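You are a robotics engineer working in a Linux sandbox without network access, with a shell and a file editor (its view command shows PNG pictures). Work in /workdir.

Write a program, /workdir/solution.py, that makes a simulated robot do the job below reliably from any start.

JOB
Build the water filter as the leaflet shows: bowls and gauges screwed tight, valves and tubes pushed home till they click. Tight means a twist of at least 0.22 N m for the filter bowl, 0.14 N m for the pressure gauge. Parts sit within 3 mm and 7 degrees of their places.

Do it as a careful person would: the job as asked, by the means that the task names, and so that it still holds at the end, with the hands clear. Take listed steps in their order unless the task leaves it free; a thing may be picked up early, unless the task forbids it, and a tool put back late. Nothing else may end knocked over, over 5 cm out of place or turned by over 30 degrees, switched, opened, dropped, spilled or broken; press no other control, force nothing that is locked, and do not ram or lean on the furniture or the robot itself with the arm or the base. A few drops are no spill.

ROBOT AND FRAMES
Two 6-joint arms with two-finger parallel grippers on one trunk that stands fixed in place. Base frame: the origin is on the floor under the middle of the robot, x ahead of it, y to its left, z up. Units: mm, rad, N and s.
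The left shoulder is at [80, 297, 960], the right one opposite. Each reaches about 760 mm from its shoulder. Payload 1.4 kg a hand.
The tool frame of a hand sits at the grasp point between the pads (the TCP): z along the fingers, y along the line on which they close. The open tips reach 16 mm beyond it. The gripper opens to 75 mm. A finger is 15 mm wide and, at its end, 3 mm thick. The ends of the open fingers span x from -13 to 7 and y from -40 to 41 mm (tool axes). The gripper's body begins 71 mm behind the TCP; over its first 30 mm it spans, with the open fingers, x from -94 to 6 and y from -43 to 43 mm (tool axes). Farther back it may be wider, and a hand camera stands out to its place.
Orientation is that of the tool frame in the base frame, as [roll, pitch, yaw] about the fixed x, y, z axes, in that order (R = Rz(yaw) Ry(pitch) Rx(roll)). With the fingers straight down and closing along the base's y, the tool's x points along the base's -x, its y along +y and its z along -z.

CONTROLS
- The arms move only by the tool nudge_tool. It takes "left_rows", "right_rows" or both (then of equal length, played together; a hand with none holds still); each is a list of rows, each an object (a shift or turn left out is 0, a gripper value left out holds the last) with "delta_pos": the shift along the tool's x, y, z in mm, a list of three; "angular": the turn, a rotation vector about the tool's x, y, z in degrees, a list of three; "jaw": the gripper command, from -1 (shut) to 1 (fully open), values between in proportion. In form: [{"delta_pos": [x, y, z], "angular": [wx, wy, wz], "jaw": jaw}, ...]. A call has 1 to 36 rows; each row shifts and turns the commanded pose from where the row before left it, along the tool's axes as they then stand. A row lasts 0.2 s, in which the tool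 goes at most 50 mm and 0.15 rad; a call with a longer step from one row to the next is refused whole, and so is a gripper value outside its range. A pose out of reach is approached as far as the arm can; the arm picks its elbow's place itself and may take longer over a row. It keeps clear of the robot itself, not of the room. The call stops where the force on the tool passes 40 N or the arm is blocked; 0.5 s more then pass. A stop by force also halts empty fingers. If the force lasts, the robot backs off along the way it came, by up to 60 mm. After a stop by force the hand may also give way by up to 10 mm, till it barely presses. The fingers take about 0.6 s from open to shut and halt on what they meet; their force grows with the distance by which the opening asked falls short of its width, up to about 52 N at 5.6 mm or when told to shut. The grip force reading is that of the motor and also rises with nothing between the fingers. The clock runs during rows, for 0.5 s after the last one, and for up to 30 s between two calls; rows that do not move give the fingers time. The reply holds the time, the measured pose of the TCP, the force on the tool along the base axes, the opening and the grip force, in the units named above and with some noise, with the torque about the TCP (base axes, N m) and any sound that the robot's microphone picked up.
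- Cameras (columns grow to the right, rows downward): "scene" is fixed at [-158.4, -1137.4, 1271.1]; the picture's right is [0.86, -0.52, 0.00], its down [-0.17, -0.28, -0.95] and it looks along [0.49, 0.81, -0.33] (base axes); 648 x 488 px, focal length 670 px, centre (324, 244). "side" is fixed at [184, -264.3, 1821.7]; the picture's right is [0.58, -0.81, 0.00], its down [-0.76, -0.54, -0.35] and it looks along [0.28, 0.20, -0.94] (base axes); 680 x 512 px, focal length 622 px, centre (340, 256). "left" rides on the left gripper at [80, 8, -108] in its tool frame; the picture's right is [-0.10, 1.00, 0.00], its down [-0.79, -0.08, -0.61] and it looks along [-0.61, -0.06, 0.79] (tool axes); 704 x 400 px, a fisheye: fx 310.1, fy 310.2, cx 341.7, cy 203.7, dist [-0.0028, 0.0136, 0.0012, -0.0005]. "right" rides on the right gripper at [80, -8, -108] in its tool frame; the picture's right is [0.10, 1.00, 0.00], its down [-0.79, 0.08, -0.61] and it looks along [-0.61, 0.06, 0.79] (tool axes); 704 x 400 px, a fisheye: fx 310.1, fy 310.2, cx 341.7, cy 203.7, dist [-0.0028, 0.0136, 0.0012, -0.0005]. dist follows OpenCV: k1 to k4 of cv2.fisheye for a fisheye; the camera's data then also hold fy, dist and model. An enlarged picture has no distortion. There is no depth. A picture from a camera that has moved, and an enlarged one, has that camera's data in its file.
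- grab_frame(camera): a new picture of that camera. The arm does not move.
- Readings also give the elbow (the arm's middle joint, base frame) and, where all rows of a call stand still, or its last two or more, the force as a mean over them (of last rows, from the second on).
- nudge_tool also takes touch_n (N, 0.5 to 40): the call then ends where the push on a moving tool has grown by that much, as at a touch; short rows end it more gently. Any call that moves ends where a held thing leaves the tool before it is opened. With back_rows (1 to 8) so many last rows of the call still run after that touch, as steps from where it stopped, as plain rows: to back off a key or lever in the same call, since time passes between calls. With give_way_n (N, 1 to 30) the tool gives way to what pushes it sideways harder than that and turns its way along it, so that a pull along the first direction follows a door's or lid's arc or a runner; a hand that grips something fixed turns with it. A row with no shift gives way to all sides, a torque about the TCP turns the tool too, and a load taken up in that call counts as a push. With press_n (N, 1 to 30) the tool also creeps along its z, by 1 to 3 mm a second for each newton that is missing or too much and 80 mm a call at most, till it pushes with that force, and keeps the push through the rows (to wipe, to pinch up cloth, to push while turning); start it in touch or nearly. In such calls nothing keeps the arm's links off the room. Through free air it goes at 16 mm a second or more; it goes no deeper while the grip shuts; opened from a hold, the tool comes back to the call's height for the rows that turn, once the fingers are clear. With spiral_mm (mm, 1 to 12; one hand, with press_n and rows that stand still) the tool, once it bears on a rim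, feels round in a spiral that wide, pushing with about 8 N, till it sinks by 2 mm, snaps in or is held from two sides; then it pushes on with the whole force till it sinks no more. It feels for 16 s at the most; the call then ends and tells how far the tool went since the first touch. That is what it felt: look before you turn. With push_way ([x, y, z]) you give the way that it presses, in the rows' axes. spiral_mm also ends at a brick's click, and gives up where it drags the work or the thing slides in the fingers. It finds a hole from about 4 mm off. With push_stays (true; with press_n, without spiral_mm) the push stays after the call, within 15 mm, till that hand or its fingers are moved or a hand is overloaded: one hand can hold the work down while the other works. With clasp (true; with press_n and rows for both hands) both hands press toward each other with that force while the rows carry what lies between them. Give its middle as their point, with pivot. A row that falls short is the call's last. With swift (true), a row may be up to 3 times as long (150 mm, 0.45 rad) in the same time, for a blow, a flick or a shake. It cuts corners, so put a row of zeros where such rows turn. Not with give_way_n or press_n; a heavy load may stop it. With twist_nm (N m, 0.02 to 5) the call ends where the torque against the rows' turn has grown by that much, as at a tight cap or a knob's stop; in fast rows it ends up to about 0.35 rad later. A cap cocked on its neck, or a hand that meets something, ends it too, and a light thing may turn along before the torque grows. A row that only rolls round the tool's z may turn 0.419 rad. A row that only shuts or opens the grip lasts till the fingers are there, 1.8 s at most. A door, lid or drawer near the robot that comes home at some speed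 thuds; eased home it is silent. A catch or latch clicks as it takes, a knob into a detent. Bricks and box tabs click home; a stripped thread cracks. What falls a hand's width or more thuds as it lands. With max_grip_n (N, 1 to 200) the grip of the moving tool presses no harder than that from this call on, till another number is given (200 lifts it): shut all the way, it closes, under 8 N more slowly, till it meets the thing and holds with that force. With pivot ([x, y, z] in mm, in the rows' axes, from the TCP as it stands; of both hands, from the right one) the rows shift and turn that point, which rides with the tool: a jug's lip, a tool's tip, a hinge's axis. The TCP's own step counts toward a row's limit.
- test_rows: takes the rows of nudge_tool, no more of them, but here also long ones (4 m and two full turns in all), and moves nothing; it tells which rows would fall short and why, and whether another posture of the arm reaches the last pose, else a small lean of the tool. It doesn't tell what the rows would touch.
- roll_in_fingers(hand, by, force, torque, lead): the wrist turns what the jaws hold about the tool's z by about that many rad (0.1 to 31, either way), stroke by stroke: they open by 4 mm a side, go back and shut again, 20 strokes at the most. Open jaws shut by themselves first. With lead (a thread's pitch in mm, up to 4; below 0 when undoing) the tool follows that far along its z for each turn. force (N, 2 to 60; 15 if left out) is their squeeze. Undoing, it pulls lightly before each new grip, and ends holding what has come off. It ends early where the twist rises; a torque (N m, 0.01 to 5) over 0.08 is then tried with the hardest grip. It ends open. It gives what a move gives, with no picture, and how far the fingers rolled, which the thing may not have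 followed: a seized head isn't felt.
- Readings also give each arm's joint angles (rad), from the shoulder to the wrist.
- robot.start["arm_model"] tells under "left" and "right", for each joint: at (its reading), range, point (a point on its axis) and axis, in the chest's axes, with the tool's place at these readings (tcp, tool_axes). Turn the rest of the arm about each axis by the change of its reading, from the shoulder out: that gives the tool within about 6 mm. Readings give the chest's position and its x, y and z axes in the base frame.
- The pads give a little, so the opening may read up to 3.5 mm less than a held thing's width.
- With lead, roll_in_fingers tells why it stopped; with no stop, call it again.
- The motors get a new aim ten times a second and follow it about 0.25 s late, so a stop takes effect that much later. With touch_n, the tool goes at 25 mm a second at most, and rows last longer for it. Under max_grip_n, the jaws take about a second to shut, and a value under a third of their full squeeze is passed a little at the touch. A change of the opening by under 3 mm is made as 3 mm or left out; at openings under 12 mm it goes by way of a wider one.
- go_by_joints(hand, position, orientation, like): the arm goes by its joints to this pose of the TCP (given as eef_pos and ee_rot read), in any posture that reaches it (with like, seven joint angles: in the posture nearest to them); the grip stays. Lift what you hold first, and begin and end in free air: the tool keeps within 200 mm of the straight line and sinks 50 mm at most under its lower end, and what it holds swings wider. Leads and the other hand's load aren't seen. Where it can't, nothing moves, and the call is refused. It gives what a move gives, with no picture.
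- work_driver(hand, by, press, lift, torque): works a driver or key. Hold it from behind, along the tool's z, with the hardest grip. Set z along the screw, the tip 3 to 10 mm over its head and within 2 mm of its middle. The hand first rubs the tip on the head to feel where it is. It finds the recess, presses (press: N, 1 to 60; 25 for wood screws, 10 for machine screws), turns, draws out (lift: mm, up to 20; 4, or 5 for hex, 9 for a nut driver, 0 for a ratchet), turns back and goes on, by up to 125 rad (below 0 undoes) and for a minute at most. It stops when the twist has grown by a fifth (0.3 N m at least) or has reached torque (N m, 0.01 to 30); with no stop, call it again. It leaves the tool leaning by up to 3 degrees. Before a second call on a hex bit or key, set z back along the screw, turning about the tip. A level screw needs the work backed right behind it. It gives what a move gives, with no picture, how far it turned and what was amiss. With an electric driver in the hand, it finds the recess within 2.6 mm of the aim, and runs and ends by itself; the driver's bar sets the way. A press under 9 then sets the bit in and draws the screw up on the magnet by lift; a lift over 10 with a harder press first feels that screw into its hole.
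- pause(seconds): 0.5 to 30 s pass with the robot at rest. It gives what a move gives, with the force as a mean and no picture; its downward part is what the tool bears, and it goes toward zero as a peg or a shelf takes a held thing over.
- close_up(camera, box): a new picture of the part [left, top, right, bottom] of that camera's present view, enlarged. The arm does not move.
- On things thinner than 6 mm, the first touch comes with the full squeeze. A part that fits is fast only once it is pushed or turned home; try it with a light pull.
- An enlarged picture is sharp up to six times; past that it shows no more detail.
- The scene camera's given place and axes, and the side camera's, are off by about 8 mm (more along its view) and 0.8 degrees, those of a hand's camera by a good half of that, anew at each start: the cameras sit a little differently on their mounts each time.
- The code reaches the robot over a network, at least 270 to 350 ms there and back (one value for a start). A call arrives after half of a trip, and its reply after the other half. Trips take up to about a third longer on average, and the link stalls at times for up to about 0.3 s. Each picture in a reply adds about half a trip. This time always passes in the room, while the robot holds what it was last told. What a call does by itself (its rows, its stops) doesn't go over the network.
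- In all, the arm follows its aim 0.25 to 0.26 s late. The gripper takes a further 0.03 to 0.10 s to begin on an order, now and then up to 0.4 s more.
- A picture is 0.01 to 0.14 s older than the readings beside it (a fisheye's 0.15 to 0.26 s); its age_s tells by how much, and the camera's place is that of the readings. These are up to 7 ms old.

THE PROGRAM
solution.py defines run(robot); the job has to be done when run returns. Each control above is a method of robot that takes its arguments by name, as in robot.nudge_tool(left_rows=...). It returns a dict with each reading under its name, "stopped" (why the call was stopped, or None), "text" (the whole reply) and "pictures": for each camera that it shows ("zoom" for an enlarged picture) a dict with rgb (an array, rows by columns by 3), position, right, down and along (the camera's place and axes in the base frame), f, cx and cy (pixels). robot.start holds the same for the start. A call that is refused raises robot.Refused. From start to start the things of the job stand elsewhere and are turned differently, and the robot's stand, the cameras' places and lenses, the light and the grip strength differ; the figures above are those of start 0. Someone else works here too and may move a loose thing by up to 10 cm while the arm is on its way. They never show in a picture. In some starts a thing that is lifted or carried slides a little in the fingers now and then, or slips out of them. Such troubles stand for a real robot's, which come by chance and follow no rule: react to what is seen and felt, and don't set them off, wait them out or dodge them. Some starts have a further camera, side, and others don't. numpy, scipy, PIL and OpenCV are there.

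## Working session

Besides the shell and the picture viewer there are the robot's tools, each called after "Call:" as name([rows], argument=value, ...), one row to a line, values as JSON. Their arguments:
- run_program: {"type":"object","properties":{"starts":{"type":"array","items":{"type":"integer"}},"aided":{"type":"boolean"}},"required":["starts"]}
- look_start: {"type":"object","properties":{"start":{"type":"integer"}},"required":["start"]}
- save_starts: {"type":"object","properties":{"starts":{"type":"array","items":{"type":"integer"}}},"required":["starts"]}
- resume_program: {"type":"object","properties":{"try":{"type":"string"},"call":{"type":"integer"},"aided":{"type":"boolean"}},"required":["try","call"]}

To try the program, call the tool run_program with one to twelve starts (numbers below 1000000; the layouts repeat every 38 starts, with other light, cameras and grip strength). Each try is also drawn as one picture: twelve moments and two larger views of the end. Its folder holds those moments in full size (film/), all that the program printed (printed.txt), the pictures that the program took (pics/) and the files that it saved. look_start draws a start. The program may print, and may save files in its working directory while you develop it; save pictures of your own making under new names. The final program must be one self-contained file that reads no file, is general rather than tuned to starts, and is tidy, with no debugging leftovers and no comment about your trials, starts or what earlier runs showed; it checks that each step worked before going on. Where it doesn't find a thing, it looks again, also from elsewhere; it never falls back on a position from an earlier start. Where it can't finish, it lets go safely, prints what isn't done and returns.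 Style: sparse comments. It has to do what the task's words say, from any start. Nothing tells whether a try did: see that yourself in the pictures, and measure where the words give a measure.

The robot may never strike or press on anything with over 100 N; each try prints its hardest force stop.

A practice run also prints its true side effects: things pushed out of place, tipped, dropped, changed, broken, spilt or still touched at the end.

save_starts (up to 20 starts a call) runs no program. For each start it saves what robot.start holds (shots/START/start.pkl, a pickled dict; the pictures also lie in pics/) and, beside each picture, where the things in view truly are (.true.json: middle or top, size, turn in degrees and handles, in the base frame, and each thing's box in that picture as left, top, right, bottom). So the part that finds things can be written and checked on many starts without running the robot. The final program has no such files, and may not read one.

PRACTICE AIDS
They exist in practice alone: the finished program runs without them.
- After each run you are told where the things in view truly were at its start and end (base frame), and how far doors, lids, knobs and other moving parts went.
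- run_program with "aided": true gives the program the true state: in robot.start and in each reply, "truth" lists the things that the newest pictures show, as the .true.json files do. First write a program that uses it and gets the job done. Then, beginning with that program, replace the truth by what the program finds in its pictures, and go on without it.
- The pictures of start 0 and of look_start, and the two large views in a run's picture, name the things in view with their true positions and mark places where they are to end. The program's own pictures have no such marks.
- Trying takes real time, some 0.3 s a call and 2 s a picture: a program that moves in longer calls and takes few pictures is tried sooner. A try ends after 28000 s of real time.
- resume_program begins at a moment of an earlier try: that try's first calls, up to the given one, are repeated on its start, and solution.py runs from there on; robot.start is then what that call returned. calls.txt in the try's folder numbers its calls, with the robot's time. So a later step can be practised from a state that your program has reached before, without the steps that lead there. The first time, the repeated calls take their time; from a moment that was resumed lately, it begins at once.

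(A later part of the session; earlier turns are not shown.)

View /tmp/m.png

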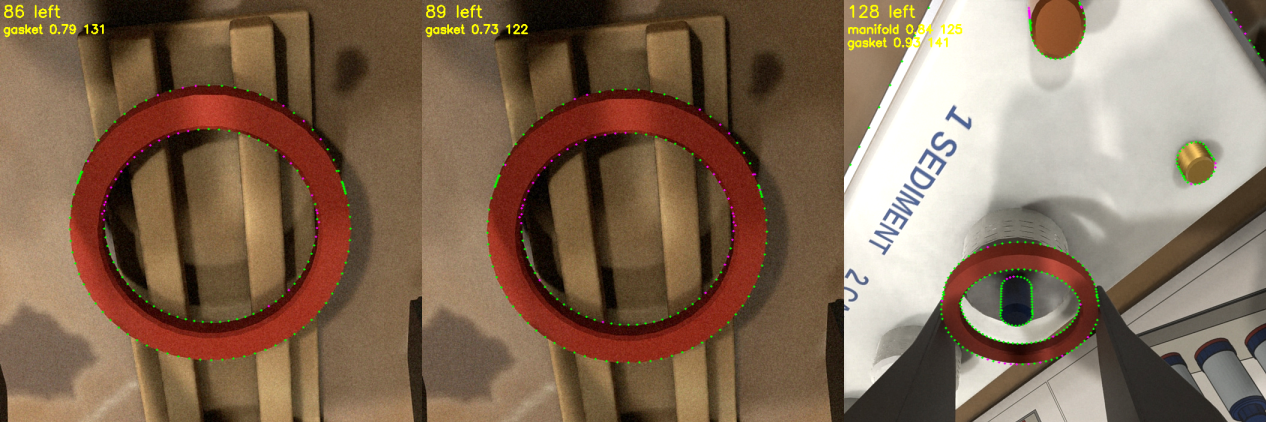

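```bash
cd /workdir; wc -l dev/*.py; cat solution.py; cat dev/p0_base.py dev/p1_vision.py
```

```text
    21 dev/a1.py
    23 dev/ba0.py
    19 dev/ba1.py
    10 dev/ba2.py
    21 dev/c1.py
    18 dev/dv.py
     7 dev/e1.py
    36 dev/e2.py
    27 dev/ev.py
     8 dev/f1.py
    27 dev/f2.py
    12 dev/f3.py
    11 dev/f4.py
    42 dev/g3.py
    11 dev/g4.py
    25 dev/g5.py
    32 dev/geo.py
   136 dev/hooks.py
    12 dev/k1.py
    38 dev/kc.py
    35 dev/kc2.py
    15 dev/kc_fn.py
    76 dev/kin0.py
   103 dev/p0_base.py
   339 dev/p1_vision.py
    55 dev/p2_kin.py
   150 dev/p3_things.py
   221 dev/p4_arm.py
   315 dev/p5_bench.py
   162 dev/p6_plan.py
   111 dev/p7_hand.py
   135 dev/p8_job.py
    30 dev/pl1.py
    16 dev/pl2.py
     6 dev/pl3.py
    12 dev/pl4.py
    18 dev/r1.py
    14 dev/r2.py
    10 dev/rec.py
    22 dev/show.py
     4 dev/sub.py
    11 dev/v1.py
    22 dev/v2.py
    12 dev/wb.py
  2430 total
import sys
sys.path.insert(0,'/workdir/dev')
from hooks import *
def run(robot):
    b=Job(Spy(robot)); S.quiet=True
    try:
        b.begin(); b.steps=steps(); save(b)
        for step in b.steps[:3]:
            for seat in step: b.fill(seat)
    except Trouble as t: say('TROUBLE',t)
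    finally: flush()
"""Builds the water filter: gaskets, cartridges, bowls, gauges, valves, tubes. Units are mm, rad and N."""
import collections
import contextlib
import copy
import functools
import itertools

import cv2
import numpy as np
from scipy.spatial import ConvexHull
from scipy.spatial.transform import Rotation

DEG = np.pi / 180
X, Y, Z = np.eye(3)
BENCH_X, BENCH_Y = (-255, 295), (-550, 550)


class Trouble(Exception):
    """A step did not work out; the caller looks again and retries."""


# ---------------------------------------------------------------- poses

def unit(v):
    v = np.asarray(v, float)
    return v / np.maximum(np.linalg.norm(v, axis=-1, keepdims=True), 1e-12)


def norm(v):
    return np.linalg.norm(v, axis=-1)


def wrap(a):
    return (a + np.pi) % (2 * np.pi) - np.pi


def shift(x=0.0, y=0.0, z=0.0):
    p = np.stack(np.broadcast_arrays(x, y, z), -1)
    T = np.tile(np.eye(4), p.shape[:-1] + (1, 1))
    T[..., :3, 3] = p
    return T


def turn(axis, a):
    a = np.asarray(a, float)
    i, j = (axis + 1) % 3, (axis + 2) % 3
    T = np.tile(np.eye(4), a.shape + (1, 1))
    T[..., i, i] = T[..., j, j] = np.cos(a)
    T[..., j, i], T[..., i, j] = np.sin(a), -np.sin(a)
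    return T


def rx(a):
    return turn(0, a)


def ry(a):
    return turn(1, a)


def rz(a):
    return turn(2, a)


def inv(T):
    return np.linalg.inv(T)


def apply(T, p):
    return np.asarray(p, float) @ np.swapaxes(T[..., :3, :3], -1, -2) + (T[:3, 3] if T.ndim == 2 else T[..., None, :3, 3])


def motion(d, pivot=(0, 0, 0)):
    """The pose change of a shift d[:3] and a rotation vector d[3:] about the pivot."""
    T = np.tile(np.eye(4), d.shape[:-1] + (1, 1))
    T[..., :3, :3] = Rotation.from_rotvec(d[..., 3:]).as_matrix()
    T[..., :3, 3] = d[..., :3] + pivot - T[..., :3, :3] @ pivot
    return T


def between(A, B):
    """Shift and rotation vector, in outer axes, that take pose A to pose B."""
    turned = Rotation.from_matrix(B[..., :3, :3] @ np.swapaxes(A[..., :3, :3], -1, -2))
    return np.concatenate([B[..., :3, 3] - A[..., :3, 3], turned.as_rotvec()], -1)


def moved(T, d):
    return motion(np.asarray(d, float), T[:3, 3]) @ T


def spread(mm, deg, axes=None):
    """Covariance of a pose change, from standard deviations along the given axes."""
    S = np.diag(np.r_[np.broadcast_to(mm, 3), np.broadcast_to(deg, 3) * DEG] ** 2.0)
    if axes is None:
        return S
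    B = np.kron(np.eye(2), axes[:3, :3])
    return B @ S @ B.T


def grid(*axes):
    return [a.ravel() for a in np.meshgrid(*axes, indexing='ij')]


# ---------------------------------------------------------------- shapes

# log(red / green), log(blue / green), log(brightness)
PAINT = {k: np.array(v) for k, v in dict(
    white=(0, 0, 5.25), steel=(0, 0.02, 4.6), grey=(-0.01, 0.04, 4.9), dark=(0, 0, 3.5), bench=(0.2, -0.23, 4.55),
    wood=(0.16, -0.27, 4.9), blue=(-0.25, 0.45, 4.15), azure=(-0.42, 0.6, 4.35), red=(1.05, -0.15, 4.1),
    rubber=(0.82, -0.17, 4.4), green=(-0.66, -0.48, 3.9), copper=(0.53, -0.57, 4.25), brass=(0.2, -0.61, 4.6),
    glass=(-0.04, 0.08, 4.35), case=(0.04, -0.04, 4.3), paper=(0.03, -0.04, 4.8), any=(0.08, -0.09, 4.6)).items()}
WEIGHT, SHADE, FAINT = np.array([1, 1, 0.25], np.float32), (0.1, -0.05), 0.2


class Rod:
    """A cylinder or ring along z."""

    def __init__(self, r, z0, z1, paint, at=(0, 0), bore=0.0, seen=True):
        self.r, self.z0, self.z1, self.bore, self.seen = r, z0, z1, bore, seen
        self.at, self.paint = np.array([*at, 0.0]), PAINT[paint]
        self.middle, self.radius = self.at + Z * (z0 + z1) / 2, np.hypot(r, (z1 - z0) / 2)

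    def hit(self, eye, rays):
        o = eye - self.at
        a = rays[:, 0] ** 2 + rays[:, 1] ** 2 + 1e-12
        mid = -(rays[:, :2] @ o[:2]) / a
        miss = o[:2] @ o[:2] - a * mid ** 2
        half = np.sqrt(np.maximum(self.r ** 2 - miss, 0) / a)
        ends = (np.array([[self.z0], [self.z1]]) - o[2]) / (rays[:, 2] + 1e-12)
        near, far = np.maximum(mid - half, ends.min(0)), np.minimum(mid + half, ends.max(0))
        if self.bore:
            half = np.sqrt(np.maximum(self.bore ** 2 - miss, 0) / a)
            near = np.where(abs(near - mid) < half, mid + half, near)
        return np.where((near < far) & (near > 0), near, np.inf)

    def outline(self, eye, step):
        """Points on edges that may show, with their tangents and outward directions."""
        parts = []
        for r, side in ((self.r, 1), (self.bore, -1)):
            if r:
                a = np.linspace(0, 2 * np.pi, int(np.clip(6.3 * r / step, 16, 72)), endpoint=False)
                out = np.c_[np.cos(a), np.sin(a), 0 * a]
                parts += [np.c_[self.at + r * out + z * Z, np.cross(Z, out), side * out] for z in (self.z0, self.z1)]
        o, length = eye - self.at, self.z1 - self.z0
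        if norm(o[:2]) > self.r and length > 3:
            n = int(np.clip(length / step, 4, 30))
            z = self.z0 + (np.arange(n)[:, None] + 0.5) / n * length
            for side in (1, -1):
                a = np.arctan2(o[1], o[0]) + side * np.arccos(self.r / norm(o[:2]))
                out = np.array([np.cos(a), np.sin(a), 0])
                parts.append(np.c_[self.at + self.r * out + z * Z, np.tile(np.r_[Z, out], (n, 1))])
        return np.vstack(parts)

    def gap(self, p):
        a = np.hypot(p[..., 0] - self.at[0], p[..., 1] - self.at[1]) - self.r
        b = np.maximum(self.z0 - p[..., 2], p[..., 2] - self.z1)
        return np.hypot(np.maximum(a, 0), np.maximum(b, 0)) + np.minimum(np.maximum(a, b), 0)


class Block:
    """A convex solid given by its corners."""

    def __init__(self, corners, paint, seen=True):
        c = self.corners = np.array(corners, float)
        hull = ConvexHull(c)
        self.planes = np.unique(hull.equations.round(5), axis=0)
        self.paint, self.seen, self.edges = PAINT[paint], seen, []
        self.middle = c.mean(0)
        self.radius = norm(c - self.middle).max()
        for i, others in enumerate(hull.neighbors):
            for k, j in enumerate(others):
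                m, n = hull.equations[[i, j], :3]
                if i < j and m @ n < 0.9999:
                    self.edges.append((*c[np.delete(hull.simplices[i], k)], m, n))

    def hit(self, eye, rays):
        rate = rays @ self.planes[:, :3].T + 1e-12
        t = -(self.planes @ np.r_[eye, 1]) / rate
        near, far = np.where(rate < 0, t, -np.inf).max(1), np.where(rate > 0, t, np.inf).min(1)
        return np.where((near < far) & (near > 0), near, np.inf)

    def outline(self, eye, step):
        parts = [np.zeros((0, 9))]
        for a, b, m, n in self.edges:
            if ((eye - a) @ m) * ((eye - a) @ n) < 0:
                k = int(np.clip(norm(b - a) / step, 2, 40))
                u = (np.arange(k)[:, None] + 0.5) / k
                parts.append(np.c_[a + u * (b - a), np.tile(np.r_[unit(b - a), m + n], (k, 1))])
        return np.vstack(parts)

    def gap(self, p):
        return (p @ self.planes[:, :3].T + self.planes[:, 3]).max(-1)


def box(x, y, z, paint, seen=True):
    return Block(list(itertools.product(x, y, z)), paint, seen)


class Body:
    """Solids that share one pose; the hull is what must not be touched."""

    def __init__(self, solids, T=None, hull=None):
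        self.solids, self.T, self.hull = solids, T, hull or solids
        self.middle = np.mean([s.middle for s in self.hull], 0)
        self.radius = max(norm(s.middle - self.middle) + s.radius for s in self.hull)

    def at(self, T):
        return Body(self.solids, T, self.hull)

    @property
    def centre(self):
        return apply(self.T, self.middle)

    def gap(self, points):
        p = apply(inv(self.T), points)
        return np.min([s.gap(p) for s in self.hull], 0)


def cast(eye, rays, bodies, ground='bench'):
    """Distance and paint of what each ray meets first, and whether it passes through glass."""
    depth = np.where(rays[:, 2] < 0, (-5 - eye[2]) / np.minimum(rays[:, 2], -1e-6), 1e6)
    end = eye + rays * depth[:, None]
    inside = (end[:, :1] > BENCH_X[0]) & (end[:, :1] < BENCH_X[1]) & (abs(end[:, 1:2]) < BENCH_Y[1])
    paint, glass, depth = np.where(inside, PAINT[ground], PAINT['any']), np.full(len(rays), np.inf), depth + 30
    for body in bodies:
        v = body.centre - eye
        some = np.flatnonzero(v @ v - (rays @ v) ** 2 < body.radius ** 2)
        if len(some):
            o, d = apply(inv(body.T), eye), rays[some] @ body.T[:3, :3]
            for solid in body.solids:
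                t = solid.hit(o, d)
                if solid.paint is PAINT['glass']:
                    glass[some] = np.minimum(glass[some], t)
                else:
                    nearer = t < depth[some]
                    depth[some[nearer]], paint[some[nearer]] = t[nearer], solid.paint
    return depth, paint, glass < depth


# ---------------------------------------------------------------- seeing

def tint(rgb):
    v = np.log(rgb + np.float32(8))
    return np.stack([v[..., 0] - v[..., 1], v[..., 2] - v[..., 1], (v[..., 0] + v[..., 1] + v[..., 2]) / 3], -1)


def sample(image, uv):
    uv = np.ascontiguousarray(uv, np.float32)
    return cv2.remap(image, uv, None, cv2.INTER_LINEAR, borderMode=cv2.BORDER_REPLICATE)


def hue_miss(seen, paint):
    """Squared distance of tints from a paint, whose colour fades in the shade."""
    fade = np.clip(paint[..., 2] - seen[..., 2], 0, 0.65)
    return sum((seen[..., k] - paint[..., k] - fade * (SHADE[k] - paint[..., k])) ** 2 for k in (0, 1))


def likeness(inner, outer, paint, behind):
    """How well (0 to 1) the tints on both sides of an edge fit the expected ones."""
    want, got = ((paint - behind) * WEIGHT).astype(np.float32), (inner - outer) * WEIGHT
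    along = np.einsum('...i,...i->...', got, want)
    size = np.sqrt(np.einsum('...i,...i->...', got, got)) + 1e-6
    full, slack = norm(want), (0.14 + 0.3 * norm(paint[..., :2])) ** 2
    # between like paints any step will do
    way = np.where(full < FAINT, 0.7, np.clip(along / (full * size + 1e-9), 0, 1))
    return way * np.minimum(size / (0.55 * np.maximum(full, 0.06)), 1) * np.exp(-hue_miss(inner, paint) / (2 * slack))


def closeness(seen, paint):
    """How well (0 to 1) tints suit a paint."""
    slack = 0.09 + 0.25 * norm(paint[..., :2])
    return np.exp(-hue_miss(seen, paint) / (2 * slack ** 2) - (seen[..., 2] - paint[..., 2]) ** 2 / 0.9).astype(np.float32)


class Fit:
    """A pose change about a pivot, the share and number of edge points that agree, and its information."""

    def __init__(self, step=np.zeros(6), share=0.0, count=0, info=np.zeros((6, 6)), pull=np.zeros(6)):
        self.step, self.share, self.count, self.info, self.pull = step, share, count, info, pull
        self.strain = step @ (pull - info @ step)


class View:
    """An undistorted picture and the pose of its camera."""

    def __init__(self, picture, T, balance=1.0, ground='bench'):
        self.ground, self.contrast = ground, FAINT
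        self.f, self.centre, self.T = picture['f'], np.array([picture['cx'], picture['cy']]), T
        self.rgb, self.balance = cv2.GaussianBlur(picture['rgb'].astype(np.float32), (0, 0), 0.8), 1.0
        self.size = np.array(self.rgb.shape[1::-1])
        self.recolour(balance)

    def recolour(self, gains):
        self.rgb, self.balance = self.rgb * np.float32(gains), self.balance * gains
        self.tint = tint(self.rgb)

    def pixel(self, points):
        p = apply(inv(self.T), points)
        return self.centre + self.f * p[..., :2] / np.maximum(p[..., 2:], 1.0)

    def shows(self, uv, border=4):
        return np.all((uv > border) & (uv < self.size - 1 - border), -1)

    def rays(self, uv):
        d = (np.asarray(uv, float) - self.centre) / self.f
        return unit(np.concatenate([d, np.ones_like(d[..., :1])], -1) @ self.T[:3, :3].T)

    def on_level(self, uv, z):
        d = self.rays(uv)
        return self.T[:3, 3] + d * (z - self.T[2, 3]) / np.minimum(d[..., 2:], -1e-3)

    def edges(self, bodies, others, spacing=6):
        """The bodies' visible edges: points, outward directions, their paint and the paint behind."""
        eye, rows = self.T[:3, 3], [np.zeros((0, 12))]
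        for body in bodies:
            o, R = apply(inv(body.T), eye), body.T[:3, :3]
            for solid in body.solids:
                if solid.seen:
                    e = solid.outline(o, spacing * norm(o - solid.middle) / self.f)
                    rows.append(np.c_[apply(body.T, e[:, :3]), e[:, 3:6] @ R.T, e[:, 6:] @ R.T,
                                      np.tile(solid.paint, (len(e), 1))])
        rows = np.vstack(rows)
        points, tangent, out, paint = np.split(rows[self.shows(self.pixel(rows[:, :3]))], 4, 1)
        far = norm(points - eye)
        side = unit(np.cross(points - eye, tangent))
        side *= np.sign(np.sum(side * out, 1))[:, None]
        beside = points + side * np.maximum(0.5, 1.5 * far / self.f)[:, None]
        rays = unit(np.vstack([beside, points - 0.002 * side]) - eye)
        depth, behind, veiled = cast(eye, rays, [*bodies, *others], self.ground)
        depth, behind, veiled = depth.reshape(2, -1), behind[:len(points)], veiled.reshape(2, -1, 1)
        behind = np.where(veiled[0], 0.3 * behind + 0.7 * PAINT['glass'], behind)
        keep = (depth[0] > far - 4) & (depth[1] > far - 3) & ~veiled[1, :, 0] & (norm((paint - behind) * WEIGHT) > self.contrast)
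        return points[keep], side[keep], paint[keep], behind[keep]

    def flow(self, points, pivot):
        """Pixel motion of points for small pose changes about the pivot."""
        R = self.T[:3, :3]
        p = (points - self.T[:3, 3]) @ R
        A = (R.T[:2] - p[:, :2, None] / p[:, 2, None, None] * R.T[2]) * (self.f / p[:, 2, None, None])
        return np.concatenate([A, np.cross((points - pivot)[:, None], A)], 2)

    def match(self, uv, normal, paint, behind, width):
        inner, outer = sample(self.tint, uv - width * normal), sample(self.tint, uv + width * normal)
        return likeness(inner, outer, paint, behind) * self.shows(uv, 1)

    def search(self, bodies, others, pivot, prior):
        """A coarse pose change, found by sampling the prior and narrowing down."""
        points, side, paint, behind = self.edges(bodies, others)
        if len(points) < 10:
            return np.zeros(6)
        rng = np.random.default_rng(0)
        some = rng.permutation(len(points))[:160]
        points, side, paint, behind = points[some], side[some], paint[some], behind[some]
        uv, J = self.pixel(points), self.flow(points, pivot)
        normal = unit(self.pixel(points + 0.1 * side) - uv)
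        root = np.linalg.cholesky(prior + 1e-12 * np.eye(6))
        reach = np.sqrt(np.mean(np.sum((J @ root) ** 2, 2)))
        best, scale, count = np.zeros((1, 6)), 1.2, 2500
        while True:
            tries = np.vstack([best, best[rng.integers(len(best), size=count)]
                               + scale * rng.standard_normal((count, 6)) @ root.T])
            at = uv + (tries @ J.reshape(-1, 6).T).reshape(len(tries), -1, 2)
            score = self.match(at, normal, paint, behind, np.clip(0.4 * reach * scale, 2.5, 10)).mean(1)
            score -= 0.002 * np.sum(np.linalg.solve(root, tries.T) ** 2, 0)
            best, scale, count = tries[np.argsort(-score)[:12]], scale * 0.55, 600
            if reach * scale < 1.5:
                return best[0]

    def offsets(self, points, side, paint, behind, reach):
        """How far (pixels, outward) the picture's edges lie from the expected ones, and how alike they are."""
        uv = self.pixel(points)
        normal = unit(self.pixel(points + 0.1 * side) - uv)
        s = np.arange(-reach - 4, reach + 4.1)
        line, along = uv[:, None] + s[:, None] * normal[:, None], normal[:, None, ::-1] * [1, -1]
        rgb = sum(sample(self.rgb, line + k * along) for k in (-1, 0, 1)) / 3
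        t = tint(rgb)
        like = likeness(t[:, 1:-7], t[:, 7:-1], paint[:, None], behind[:, None])
        slope = rgb[:, 2:] - rgb[:, :-2]
        sharp = norm((t[:, 5:-3] - t[:, 3:-5]) * WEIGHT)
        k = np.argmax(like ** 2 * np.sqrt(sharp) * np.exp(-0.5 * (s[4:-4] / reach) ** 2), 1)
        i = np.arange(len(k))
        near = k[:, None] + np.arange(7)
        rise = np.einsum('nkc,nc->nk', slope[i[:, None], near], rgb[i, k + 7] - rgb[i, k + 1])
        rise = np.maximum(rise - 0.35 * rise.max(1, keepdims=True), 0) + 1e-9
        return np.sum(rise * s[near + 1], 1) / rise.sum(1), like[i, k], normal

    def agreement(self, body, others):
        """How many of the body's edge points should show, and how many do."""
        edges = self.edges([body], others, 3)
        if len(edges[0]) == 0:
            return 0, 0.0
        off, like, _ = self.offsets(*edges, 4)
        return len(off), np.sum(np.minimum(2 * like, 1) * np.exp(-off ** 2 / 6))

    def cover(self, body, others):
        """What share of the body is in view, and how well the colours there suit it."""
        eye, u = self.T[:3, 3], np.linspace(-1, 1, 44)
        ahead = unit(body.centre - eye)
        side = unit(np.cross(ahead, self.T[:3, 1]))
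        points = body.centre + body.radius * np.c_[*grid(u, u)] @ [side, np.cross(ahead, side)]
        rays, uv = unit(points - eye), self.pixel(points)
        (own, paint, glass), bare = cast(eye, rays, [body]), cast(eye, rays, [])[0]
        depth, _, veiled = cast(eye, rays, others)
        whole = (own < bare) & ~glass
        shown = whole & (own < depth + 3) & ~veiled & self.shows(uv)
        if shown.sum() < 10:
            return 0.0, 0.0
        return shown.sum() / whole.sum(), np.minimum(1.5 * closeness(sample(self.tint, uv[None, shown])[0], paint[shown]), 1).mean()

    def unexplained(self, bodies):
        """Where (0 to 1) the picture shows something else than these bodies."""
        seen = self.tint[2::4, 2::4]
        v, u = grid(*(2 + 4.0 * np.arange(n) for n in seen.shape[:2]))
        eye, rays = self.T[:3, 3], self.rays(np.c_[u, v])
        depth, paint, _ = cast(eye, rays, bodies)
        known = (depth < cast(eye, rays, [])[0]) * np.minimum(2 * closeness(seen.reshape(-1, 3), paint), 1)
        return cv2.resize(1 - cv2.dilate(known.reshape(seen.shape[:2]), np.ones((3, 3))), tuple(self.size))

    def fit(self, bodies, others, pivot, prior):
        """The common pose change that lays the bodies' edges onto the picture's."""
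        d = self.search(bodies, others, pivot, prior)
        stiff = inv(prior + 1e-12 * np.eye(6))
        for reach in (9, 6, 4, 3):
            change = motion(d, pivot)
            points, side, paint, behind = self.edges([b.at(change @ b.T) for b in bodies], others)
            if len(points) < 10:
                return Fit()
            off, like, normal = self.offsets(points, side, paint, behind, reach)
            J = np.einsum('ni,nij->nj', normal, self.flow(points, pivot + d[:3]))
            step, swell = np.zeros(6), 0.0
            for soft in np.maximum(reach * np.array([0.6, 0.4, 0.25, 0.2]), 0.7):
                w = (like > 0.25) * like / (1 + ((off - J @ step - swell) / soft) ** 2) ** 2 / 2.0
                # all edges may also seem a little swollen or shrunk
                share = w / (w.sum() + 1 / 0.3 ** 2)
                A = w[:, None] * J - np.outer(share, w @ J)
                step = np.linalg.solve(A.T @ J + stiff, A.T @ off - stiff @ d)
                swell = share @ (off - J @ step)
            d = d + step
        good = (abs(off - J @ step - swell) < 1.3 + self.f / 1500) & (like > 0.35)
        return Fit(d, good.mean(), int(good.sum()), A.T @ J, (A.T @ J + stiff) @ d)
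```

```bash
cd /workdir; cat dev/p2_kin.py dev/p3_things.py
```

```text
# ---------------------------------------------------------------- arm geometry

UPPER, FORE, BEND, WRIST, SHOULDER = 264.0, 252.3, 0.2403, 74.0, 20.0
TOOL = np.array([44.0, 0, 166.4])
LOW = np.array([-1.75, -1.5, 0.4, -1.536, -1.53, -2.059])
HIGH = np.array([1.75, 2.0, 3.0, 1.536, 1.53, 2.059])
AXES = np.array([Z, Y, Y, Y, -X, -Z])
MASSES = [(1, 1.47, (0, 0, 130)), (2, 0.98, (0, 0, 125)), (3, 0.47, (-40, 0, 60)), (4, 0.37, (0, 0, 35)), (5, 0.7, (0, 0, 80))]


def chain(base, q):
    """The six joint frames and the tool frame."""
    q = np.moveaxis(np.asarray(q, float), -1, 0)
    links = [rz(q[0]), shift(SHOULDER) @ ry(q[1]), shift(z=UPPER) @ ry(q[2] - BEND), shift(z=FORE) @ ry(q[3] + BEND),
             shift(z=WRIST) @ rx(-q[4]), rz(-q[5]), shift(*TOOL)]
    return list(itertools.accumulate(links, np.matmul, initial=base))[1:]


def solve(base, T):
    """Joint angles for tool poses; out of reach, those of the stretched arm."""
    T = inv(base) @ T
    w = T[..., :3, 3] - T[..., :3, :3] @ TOOL
    q0 = np.arctan2(w[..., 1], w[..., 0])
    R = rz(-q0) @ T
    pitch = np.arctan2(R[..., 0, 2], R[..., 2, 2]) % (2 * np.pi)
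    r, z = norm(w[..., :2]) - SHOULDER - WRIST * np.sin(pitch), w[..., 2] - WRIST * np.cos(pitch)
    elbow = np.arccos(np.clip((r * r + z * z - UPPER ** 2 - FORE ** 2) / (2 * UPPER * FORE), -1, 1))
    q1 = np.arctan2(r, z) - np.arctan2(FORE * np.sin(elbow), UPPER + FORE * np.cos(elbow))
    return np.stack([q0, q1, elbow + BEND, pitch - q1 - elbow - BEND, np.arcsin(np.clip(R[..., 1, 2], -1, 1)),
                     np.arctan2(-R[..., 1, 0], R[..., 1, 1])], -1)


def slack(q):
    """How far the joints are from their limits."""
    return np.minimum(q - LOW, HIGH - q).min(-1)


def weight_torques(frames):
    return np.array([sum(9.81e-3 * m * np.cross(apply(frames[k], c) - F[:3, 3], -Z) @ F[:3, :3] @ AXES[j]
                         for k, m, c in MASSES if k >= j) for j, F in enumerate(frames[:6])])


def aim(heading, tilt, spin=0.0):
    """A tool orientation: fingers down, then tilted toward the heading with the camera underneath."""
    return rz(heading) @ ry(np.pi - tilt) @ rz(spin)


def camera_mount(side):
    along = unit([-80, -8 * side, 104])
    right = unit(np.array([-0.0985 * side, 1, 0]) - along * (along @ [-0.0985 * side, 1, 0]))
    T = shift(80, 8 * side, -108)
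    T[:3, :3] = np.c_[right, np.cross(along, right), along]
    return T


# ---------------------------------------------------------------- the things, in the manifold's frame (z = 0 on the bench)

DECK, NECK_TOP, NOZZLE_TOP, STUB_TOP, STUD_TOP = 30.0, 49.4, 64.5, 49.7, 40.8
NECKS = [(8.5, 80), (8.5, 0), (8.5, -80)]
STUDS = [(29.2, 148), (29.2, -148)]
STUBS = [(-32.7, 148), (-32.7, -148)]

MANIFOLD = Body([box((-55, 55), (-175, 175), (4, DECK), 'white', False), box((-57.3, 57.3), (-179.5, 179.5), (1, 4), 'steel')]
                + [box((-12, 12), (y, y * 203 / 175), (0, 7), 'steel', False) for y in (175, -175)]
                + [Rod(20.7, DECK, NECK_TOP, 'white', p) for p in NECKS]
                + [Rod(5.6, NECK_TOP, NOZZLE_TOP - 1.2, 'blue', p) for p in NECKS]
                + [Rod(6.08, DECK, STUB_TOP, 'copper', p) for p in STUBS]
                + [Rod(4.86, DECK, STUD_TOP - 2, 'brass', p) for p in STUDS], np.eye(4))
LEAFLET = Body([Block([(x, y, z) for y in (-210, 210) for x, z in ((0, 0), (150, 261), (152, 260), (3, 0))], 'white')], None,
               [Block([(x, y, z) for y in (-214, 214) for x, z in ((-4, 0), (148, 265), (205, 265), (205, 0))], 'white')])
WALL = Body([], np.eye(4), [box((BENCH_X[1], 400), (-900, 900), (0, 900), 'any')])
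STAND = [box((-150, 40), (-100, 100), (700, 1400), 'any'), box((-150, 190), (-450, 450), (600, 790), 'any')]
RACK = Body([box((-21, 21), (-124, 124), (0, 5), 'wood', False)]
            + [box((7 * s, 14.5 * s), (-124, 124), (4, 12), 'wood', False) for s in (1, -1)])
STUMP = Body([Rod(17, 0, 20, 'wood', seen=False)])
HOLDER = Body([box((-50, 50), (-17, 17), (0, 20), 'wood', False)])


HEADINGS = np.arange(24) * 15 * DEG


class Kind(Body):
    """A sort of part, standing on its z = 0 end.

    rests: poses in which it can be found, the usual one first; probes: (x, y, z, toward the eye, sideways, weight, paint) to spot it by;
    grips: (height, width, tilts in degrees, how far the grasp point stays short of the axis).
    """

    def __init__(self, name, solids, hull, rests, probes, grips, force=200.0, round=True):
        super().__init__(solids, None, hull)
        self.name, self.rests, self.probes, self.force, self.round = name, rests, probes, force, round
        self.height = max(s.z1 for s in self.hull if isinstance(s, Rod))
        grips = np.array([(h, w, t * DEG, b) for h, w, tilts, b in grips for t in tilts])
        self.levels, self.widths, self.tilts, short = grips.T
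        self.grasps = shift(z=self.levels[:, None]) @ aim(HEADINGS, self.tilts[:, None]) @ shift(z=-short[:, None])


def lying(radius, height, roll=0.0):
    return shift(z=radius) @ ry(90 * DEG) @ rz(roll * DEG) @ shift(z=-height / 2)


def disc(r, z, paint, weight=1.0):
    return [(r * np.cos(a), r * np.sin(a), z, 0, 0, weight, paint) for a in np.arange(6) * 60 * DEG]


def flank(r, heights, paint):
    return [(0, 0, z, *probe, paint) for z in heights for probe in ((r, 0, 1), (0, r + 7, -0.4), (0, -r - 7, -0.4))]


def cartridge(name, paint):
    solids = [Rod(17.5, 0, 5.5, 'grey'), Rod(17.5, 5.5, 80, paint), Rod(17.5, 80, 85, 'grey'), Rod(8.75, 84, 85.1, paint)]
    return Kind(name, solids, [Rod(17.5, 0, 85, paint)], [shift(), lying(17.5, 85)],
                flank(17.5, (15, 30, 45, 60, 72), paint) + disc(13, 85, 'grey'),
                [(68, 35, range(-60, 91, 10), 2), (55, 35, range(-90, 91, 15), 2)])


def valve(name, paint):
    solids = [Rod(13, 0, 18, paint), Rod(13, 18, 30, 'brass'), Rod(13, 30, 48, paint),
              box((-20.2, -17), (-3.4, 3.4), (10.2, 35.8), paint)]
    return Kind(name, solids, [Rod(13, 0, 48, paint), box((-20.5, -12), (-3.6, 3.6), (10, 36), paint)],
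                [lying(13, 48, 120), lying(13, 48, -120), shift()], flank(13, (5, 13, 35, 43), paint) + flank(13, [24], 'brass'),
                [(38, 26, range(-60, 71, 10), 5), (40, 26, range(-90, 91, 10), 11), (8, 26, range(110, 251, 20), 11)], round=False)


def tube(name, paint):
    return Kind(name, [Rod(6.25, 0, 75, paint)], None, [shift(z=4), lying(6.25, 75)], flank(6.25, (28, 40, 52, 64, 72), paint),
                [(62, 12.5, range(-60, 91, 10), 3), (62, 12.5, range(-70, 91, 20), 11)])


GASKET = Kind('gasket', [Rod(28, 0, 6, 'rubber', bore=21.9)], None, [shift(z=12), shift()], disc(25, 6, 'rubber') + disc(11, 6, 'rubber', -0.7),
              [(3, 56, range(0, 51, 5), 10)], force=6.0)
CARTRIDGES = [cartridge('sediment cartridge', 'paper'), cartridge('carbon cartridge', 'dark'),
              cartridge('polishing cartridge', 'green')]
BOWL = Kind('bowl', [Rod(28, 0, 15.7, 'blue', bore=22.2), Rod(24, 15.7, 103.5, 'glass', seen=False), Rod(25.9, 103.5, 107.8, 'blue'),
                     Rod(16.9, 107.8, 127, 'blue')],
            [Rod(28, 0, 15.7, 'blue'), Rod(26, 15.7, 108.5, 'blue'), Rod(17, 108.5, 127, 'blue')], [lying(27, 127), shift()],
            flank(28, (4, 12), 'blue') + flank(17, (114, 123), 'blue') + flank(22, (40, 60, 80), 'glass'),
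            [(124, 34, range(-90, 91, 10), 8), (88, 52, range(-100, 101, 10), 3), (64, 52, range(-150, 151, 15), 8),
             (8, 56, range(100, 261, 10), 8)])
GAUGE = Kind('gauge', [Rod(11, 0, 14, 'brass', seen=False), Rod(20, 14, 33.9, 'case', seen=False), Rod(17.72, 33.9, 34, 'white'),
                       Rod(1.74, 34, 34.5, 'dark')], [Rod(11, 0, 14, 'brass'), Rod(20, 14, 34, 'case')], [shift()],
             disc(9, 34, 'white') + disc(27, 34, 'white', -0.7), [(25, 40, range(-50, 66, 5), 4)])
VALVES = [valve('inlet valve', 'red'), valve('outlet valve', 'azure')]
TUBES = [tube('inlet tube', 'red'), tube('outlet tube', 'azure')]


class Part(Body):
    """One loose part; T is None while its place is not known."""

    def __init__(self, kind):
        super().__init__(kind.solids, None, kind.hull)
        self.kind, self.doubt, self.fitted, self.sure = kind, 0.0, False, kind.round


# ---------------------------------------------------------------- the hand

# z, back edge x, inner and outer y beyond the half opening
FINGER = np.array([(16, -5.8, 0, 2.6), (-10.5, -25.8, 0, 7.2), (-55, -72, 4.7, 25.5)])
FRONT = 6.5


@functools.lru_cache(8)
def hand_body(gap):
    def section(z, back, inner, outer):
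        return [(FRONT, inner, z), (FRONT, outer, z), (back, inner, z), (back, inner + 2, z)]
    fingers = [Block((np.array(section(*a) + section(*b)) + Y * gap / 2) * [1, s, 1], 'dark')
               for s in (1, -1) for a, b in zip(FINGER, FINGER[1:])]
    return Body(fingers + [box((-94, 6), (-55, 55), (-100, -56), 'dark', False)])


@functools.lru_cache(32)
def hand_balls(gap, side):
    """Balls (x, y, z, radius) in the tool frame that cover the hand and its camera."""
    balls = []
    for z in (16, 10, 3, -4, -10.5, -22, -33, -44, -55):
        back, inner, outer = (np.interp(-z, -FINGER[:, 0], FINGER[:, k]) for k in (1, 2, 3))
        for u in np.linspace(0, 1, min(int((FRONT - back) / 8) + 2, 5)):
            for y in (inner, outer + u * (inner + 2 - outer))[:1 if u == 1 else 2]:
                balls += [(FRONT + u * (back - FRONT), s * (gap / 2 + y), z, 0) for s in (1, -1)]
    balls += [(x, y, -74, 18) for x in (-79, -56, -32, -9) for y in (-39, -13, 13, 39)]
    balls += [(-44, 0, z, 42) for z in (-105, -135, -165)] + [(-85, 0, -166, 36)]
    return np.array(balls + [(80, 8 * side, -108, 21), (88, 8 * side, -119, 21), (45, 0, -108, 14), (15, 0, -105, 18)])


@functools.cache
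def part_balls(kind):
    """Points on a part's hull."""
    rings = [(s.r * np.cos(a), s.r * np.sin(a), z, 0) for s in kind.hull if isinstance(s, Rod)
             for z in np.linspace(s.z0, s.z1, int((s.z1 - s.z0) / 25) + 2) for a in np.arange(8) * 45 * DEG]
    return np.array(rings + [(*c, 0) for s in kind.hull if isinstance(s, Block) for c in s.corners])


def clearance(centres, radii, bodies, floor=0.0, far=25.0):
    """For each row of ball centres, the least distance to the bodies and the floor (at most far)."""
    points, size = centres.reshape(-1, 3), np.broadcast_to(radii, centres.shape[:-1]).ravel()
    gap = np.minimum(points[:, 2] - floor - size, far)
    square, largest = np.einsum('ij,ij->i', points, points), size.max(initial=0)
    for body in bodies:
        c = body.centre
        near = np.flatnonzero(square - 2 * points @ c + c @ c < (body.radius + far + largest) ** 2)
        if len(near):
            gap[near] = np.minimum(gap[near], body.gap(points[near]) - size[near])
    return gap.reshape(centres.shape[:-1]).min(-1)
```

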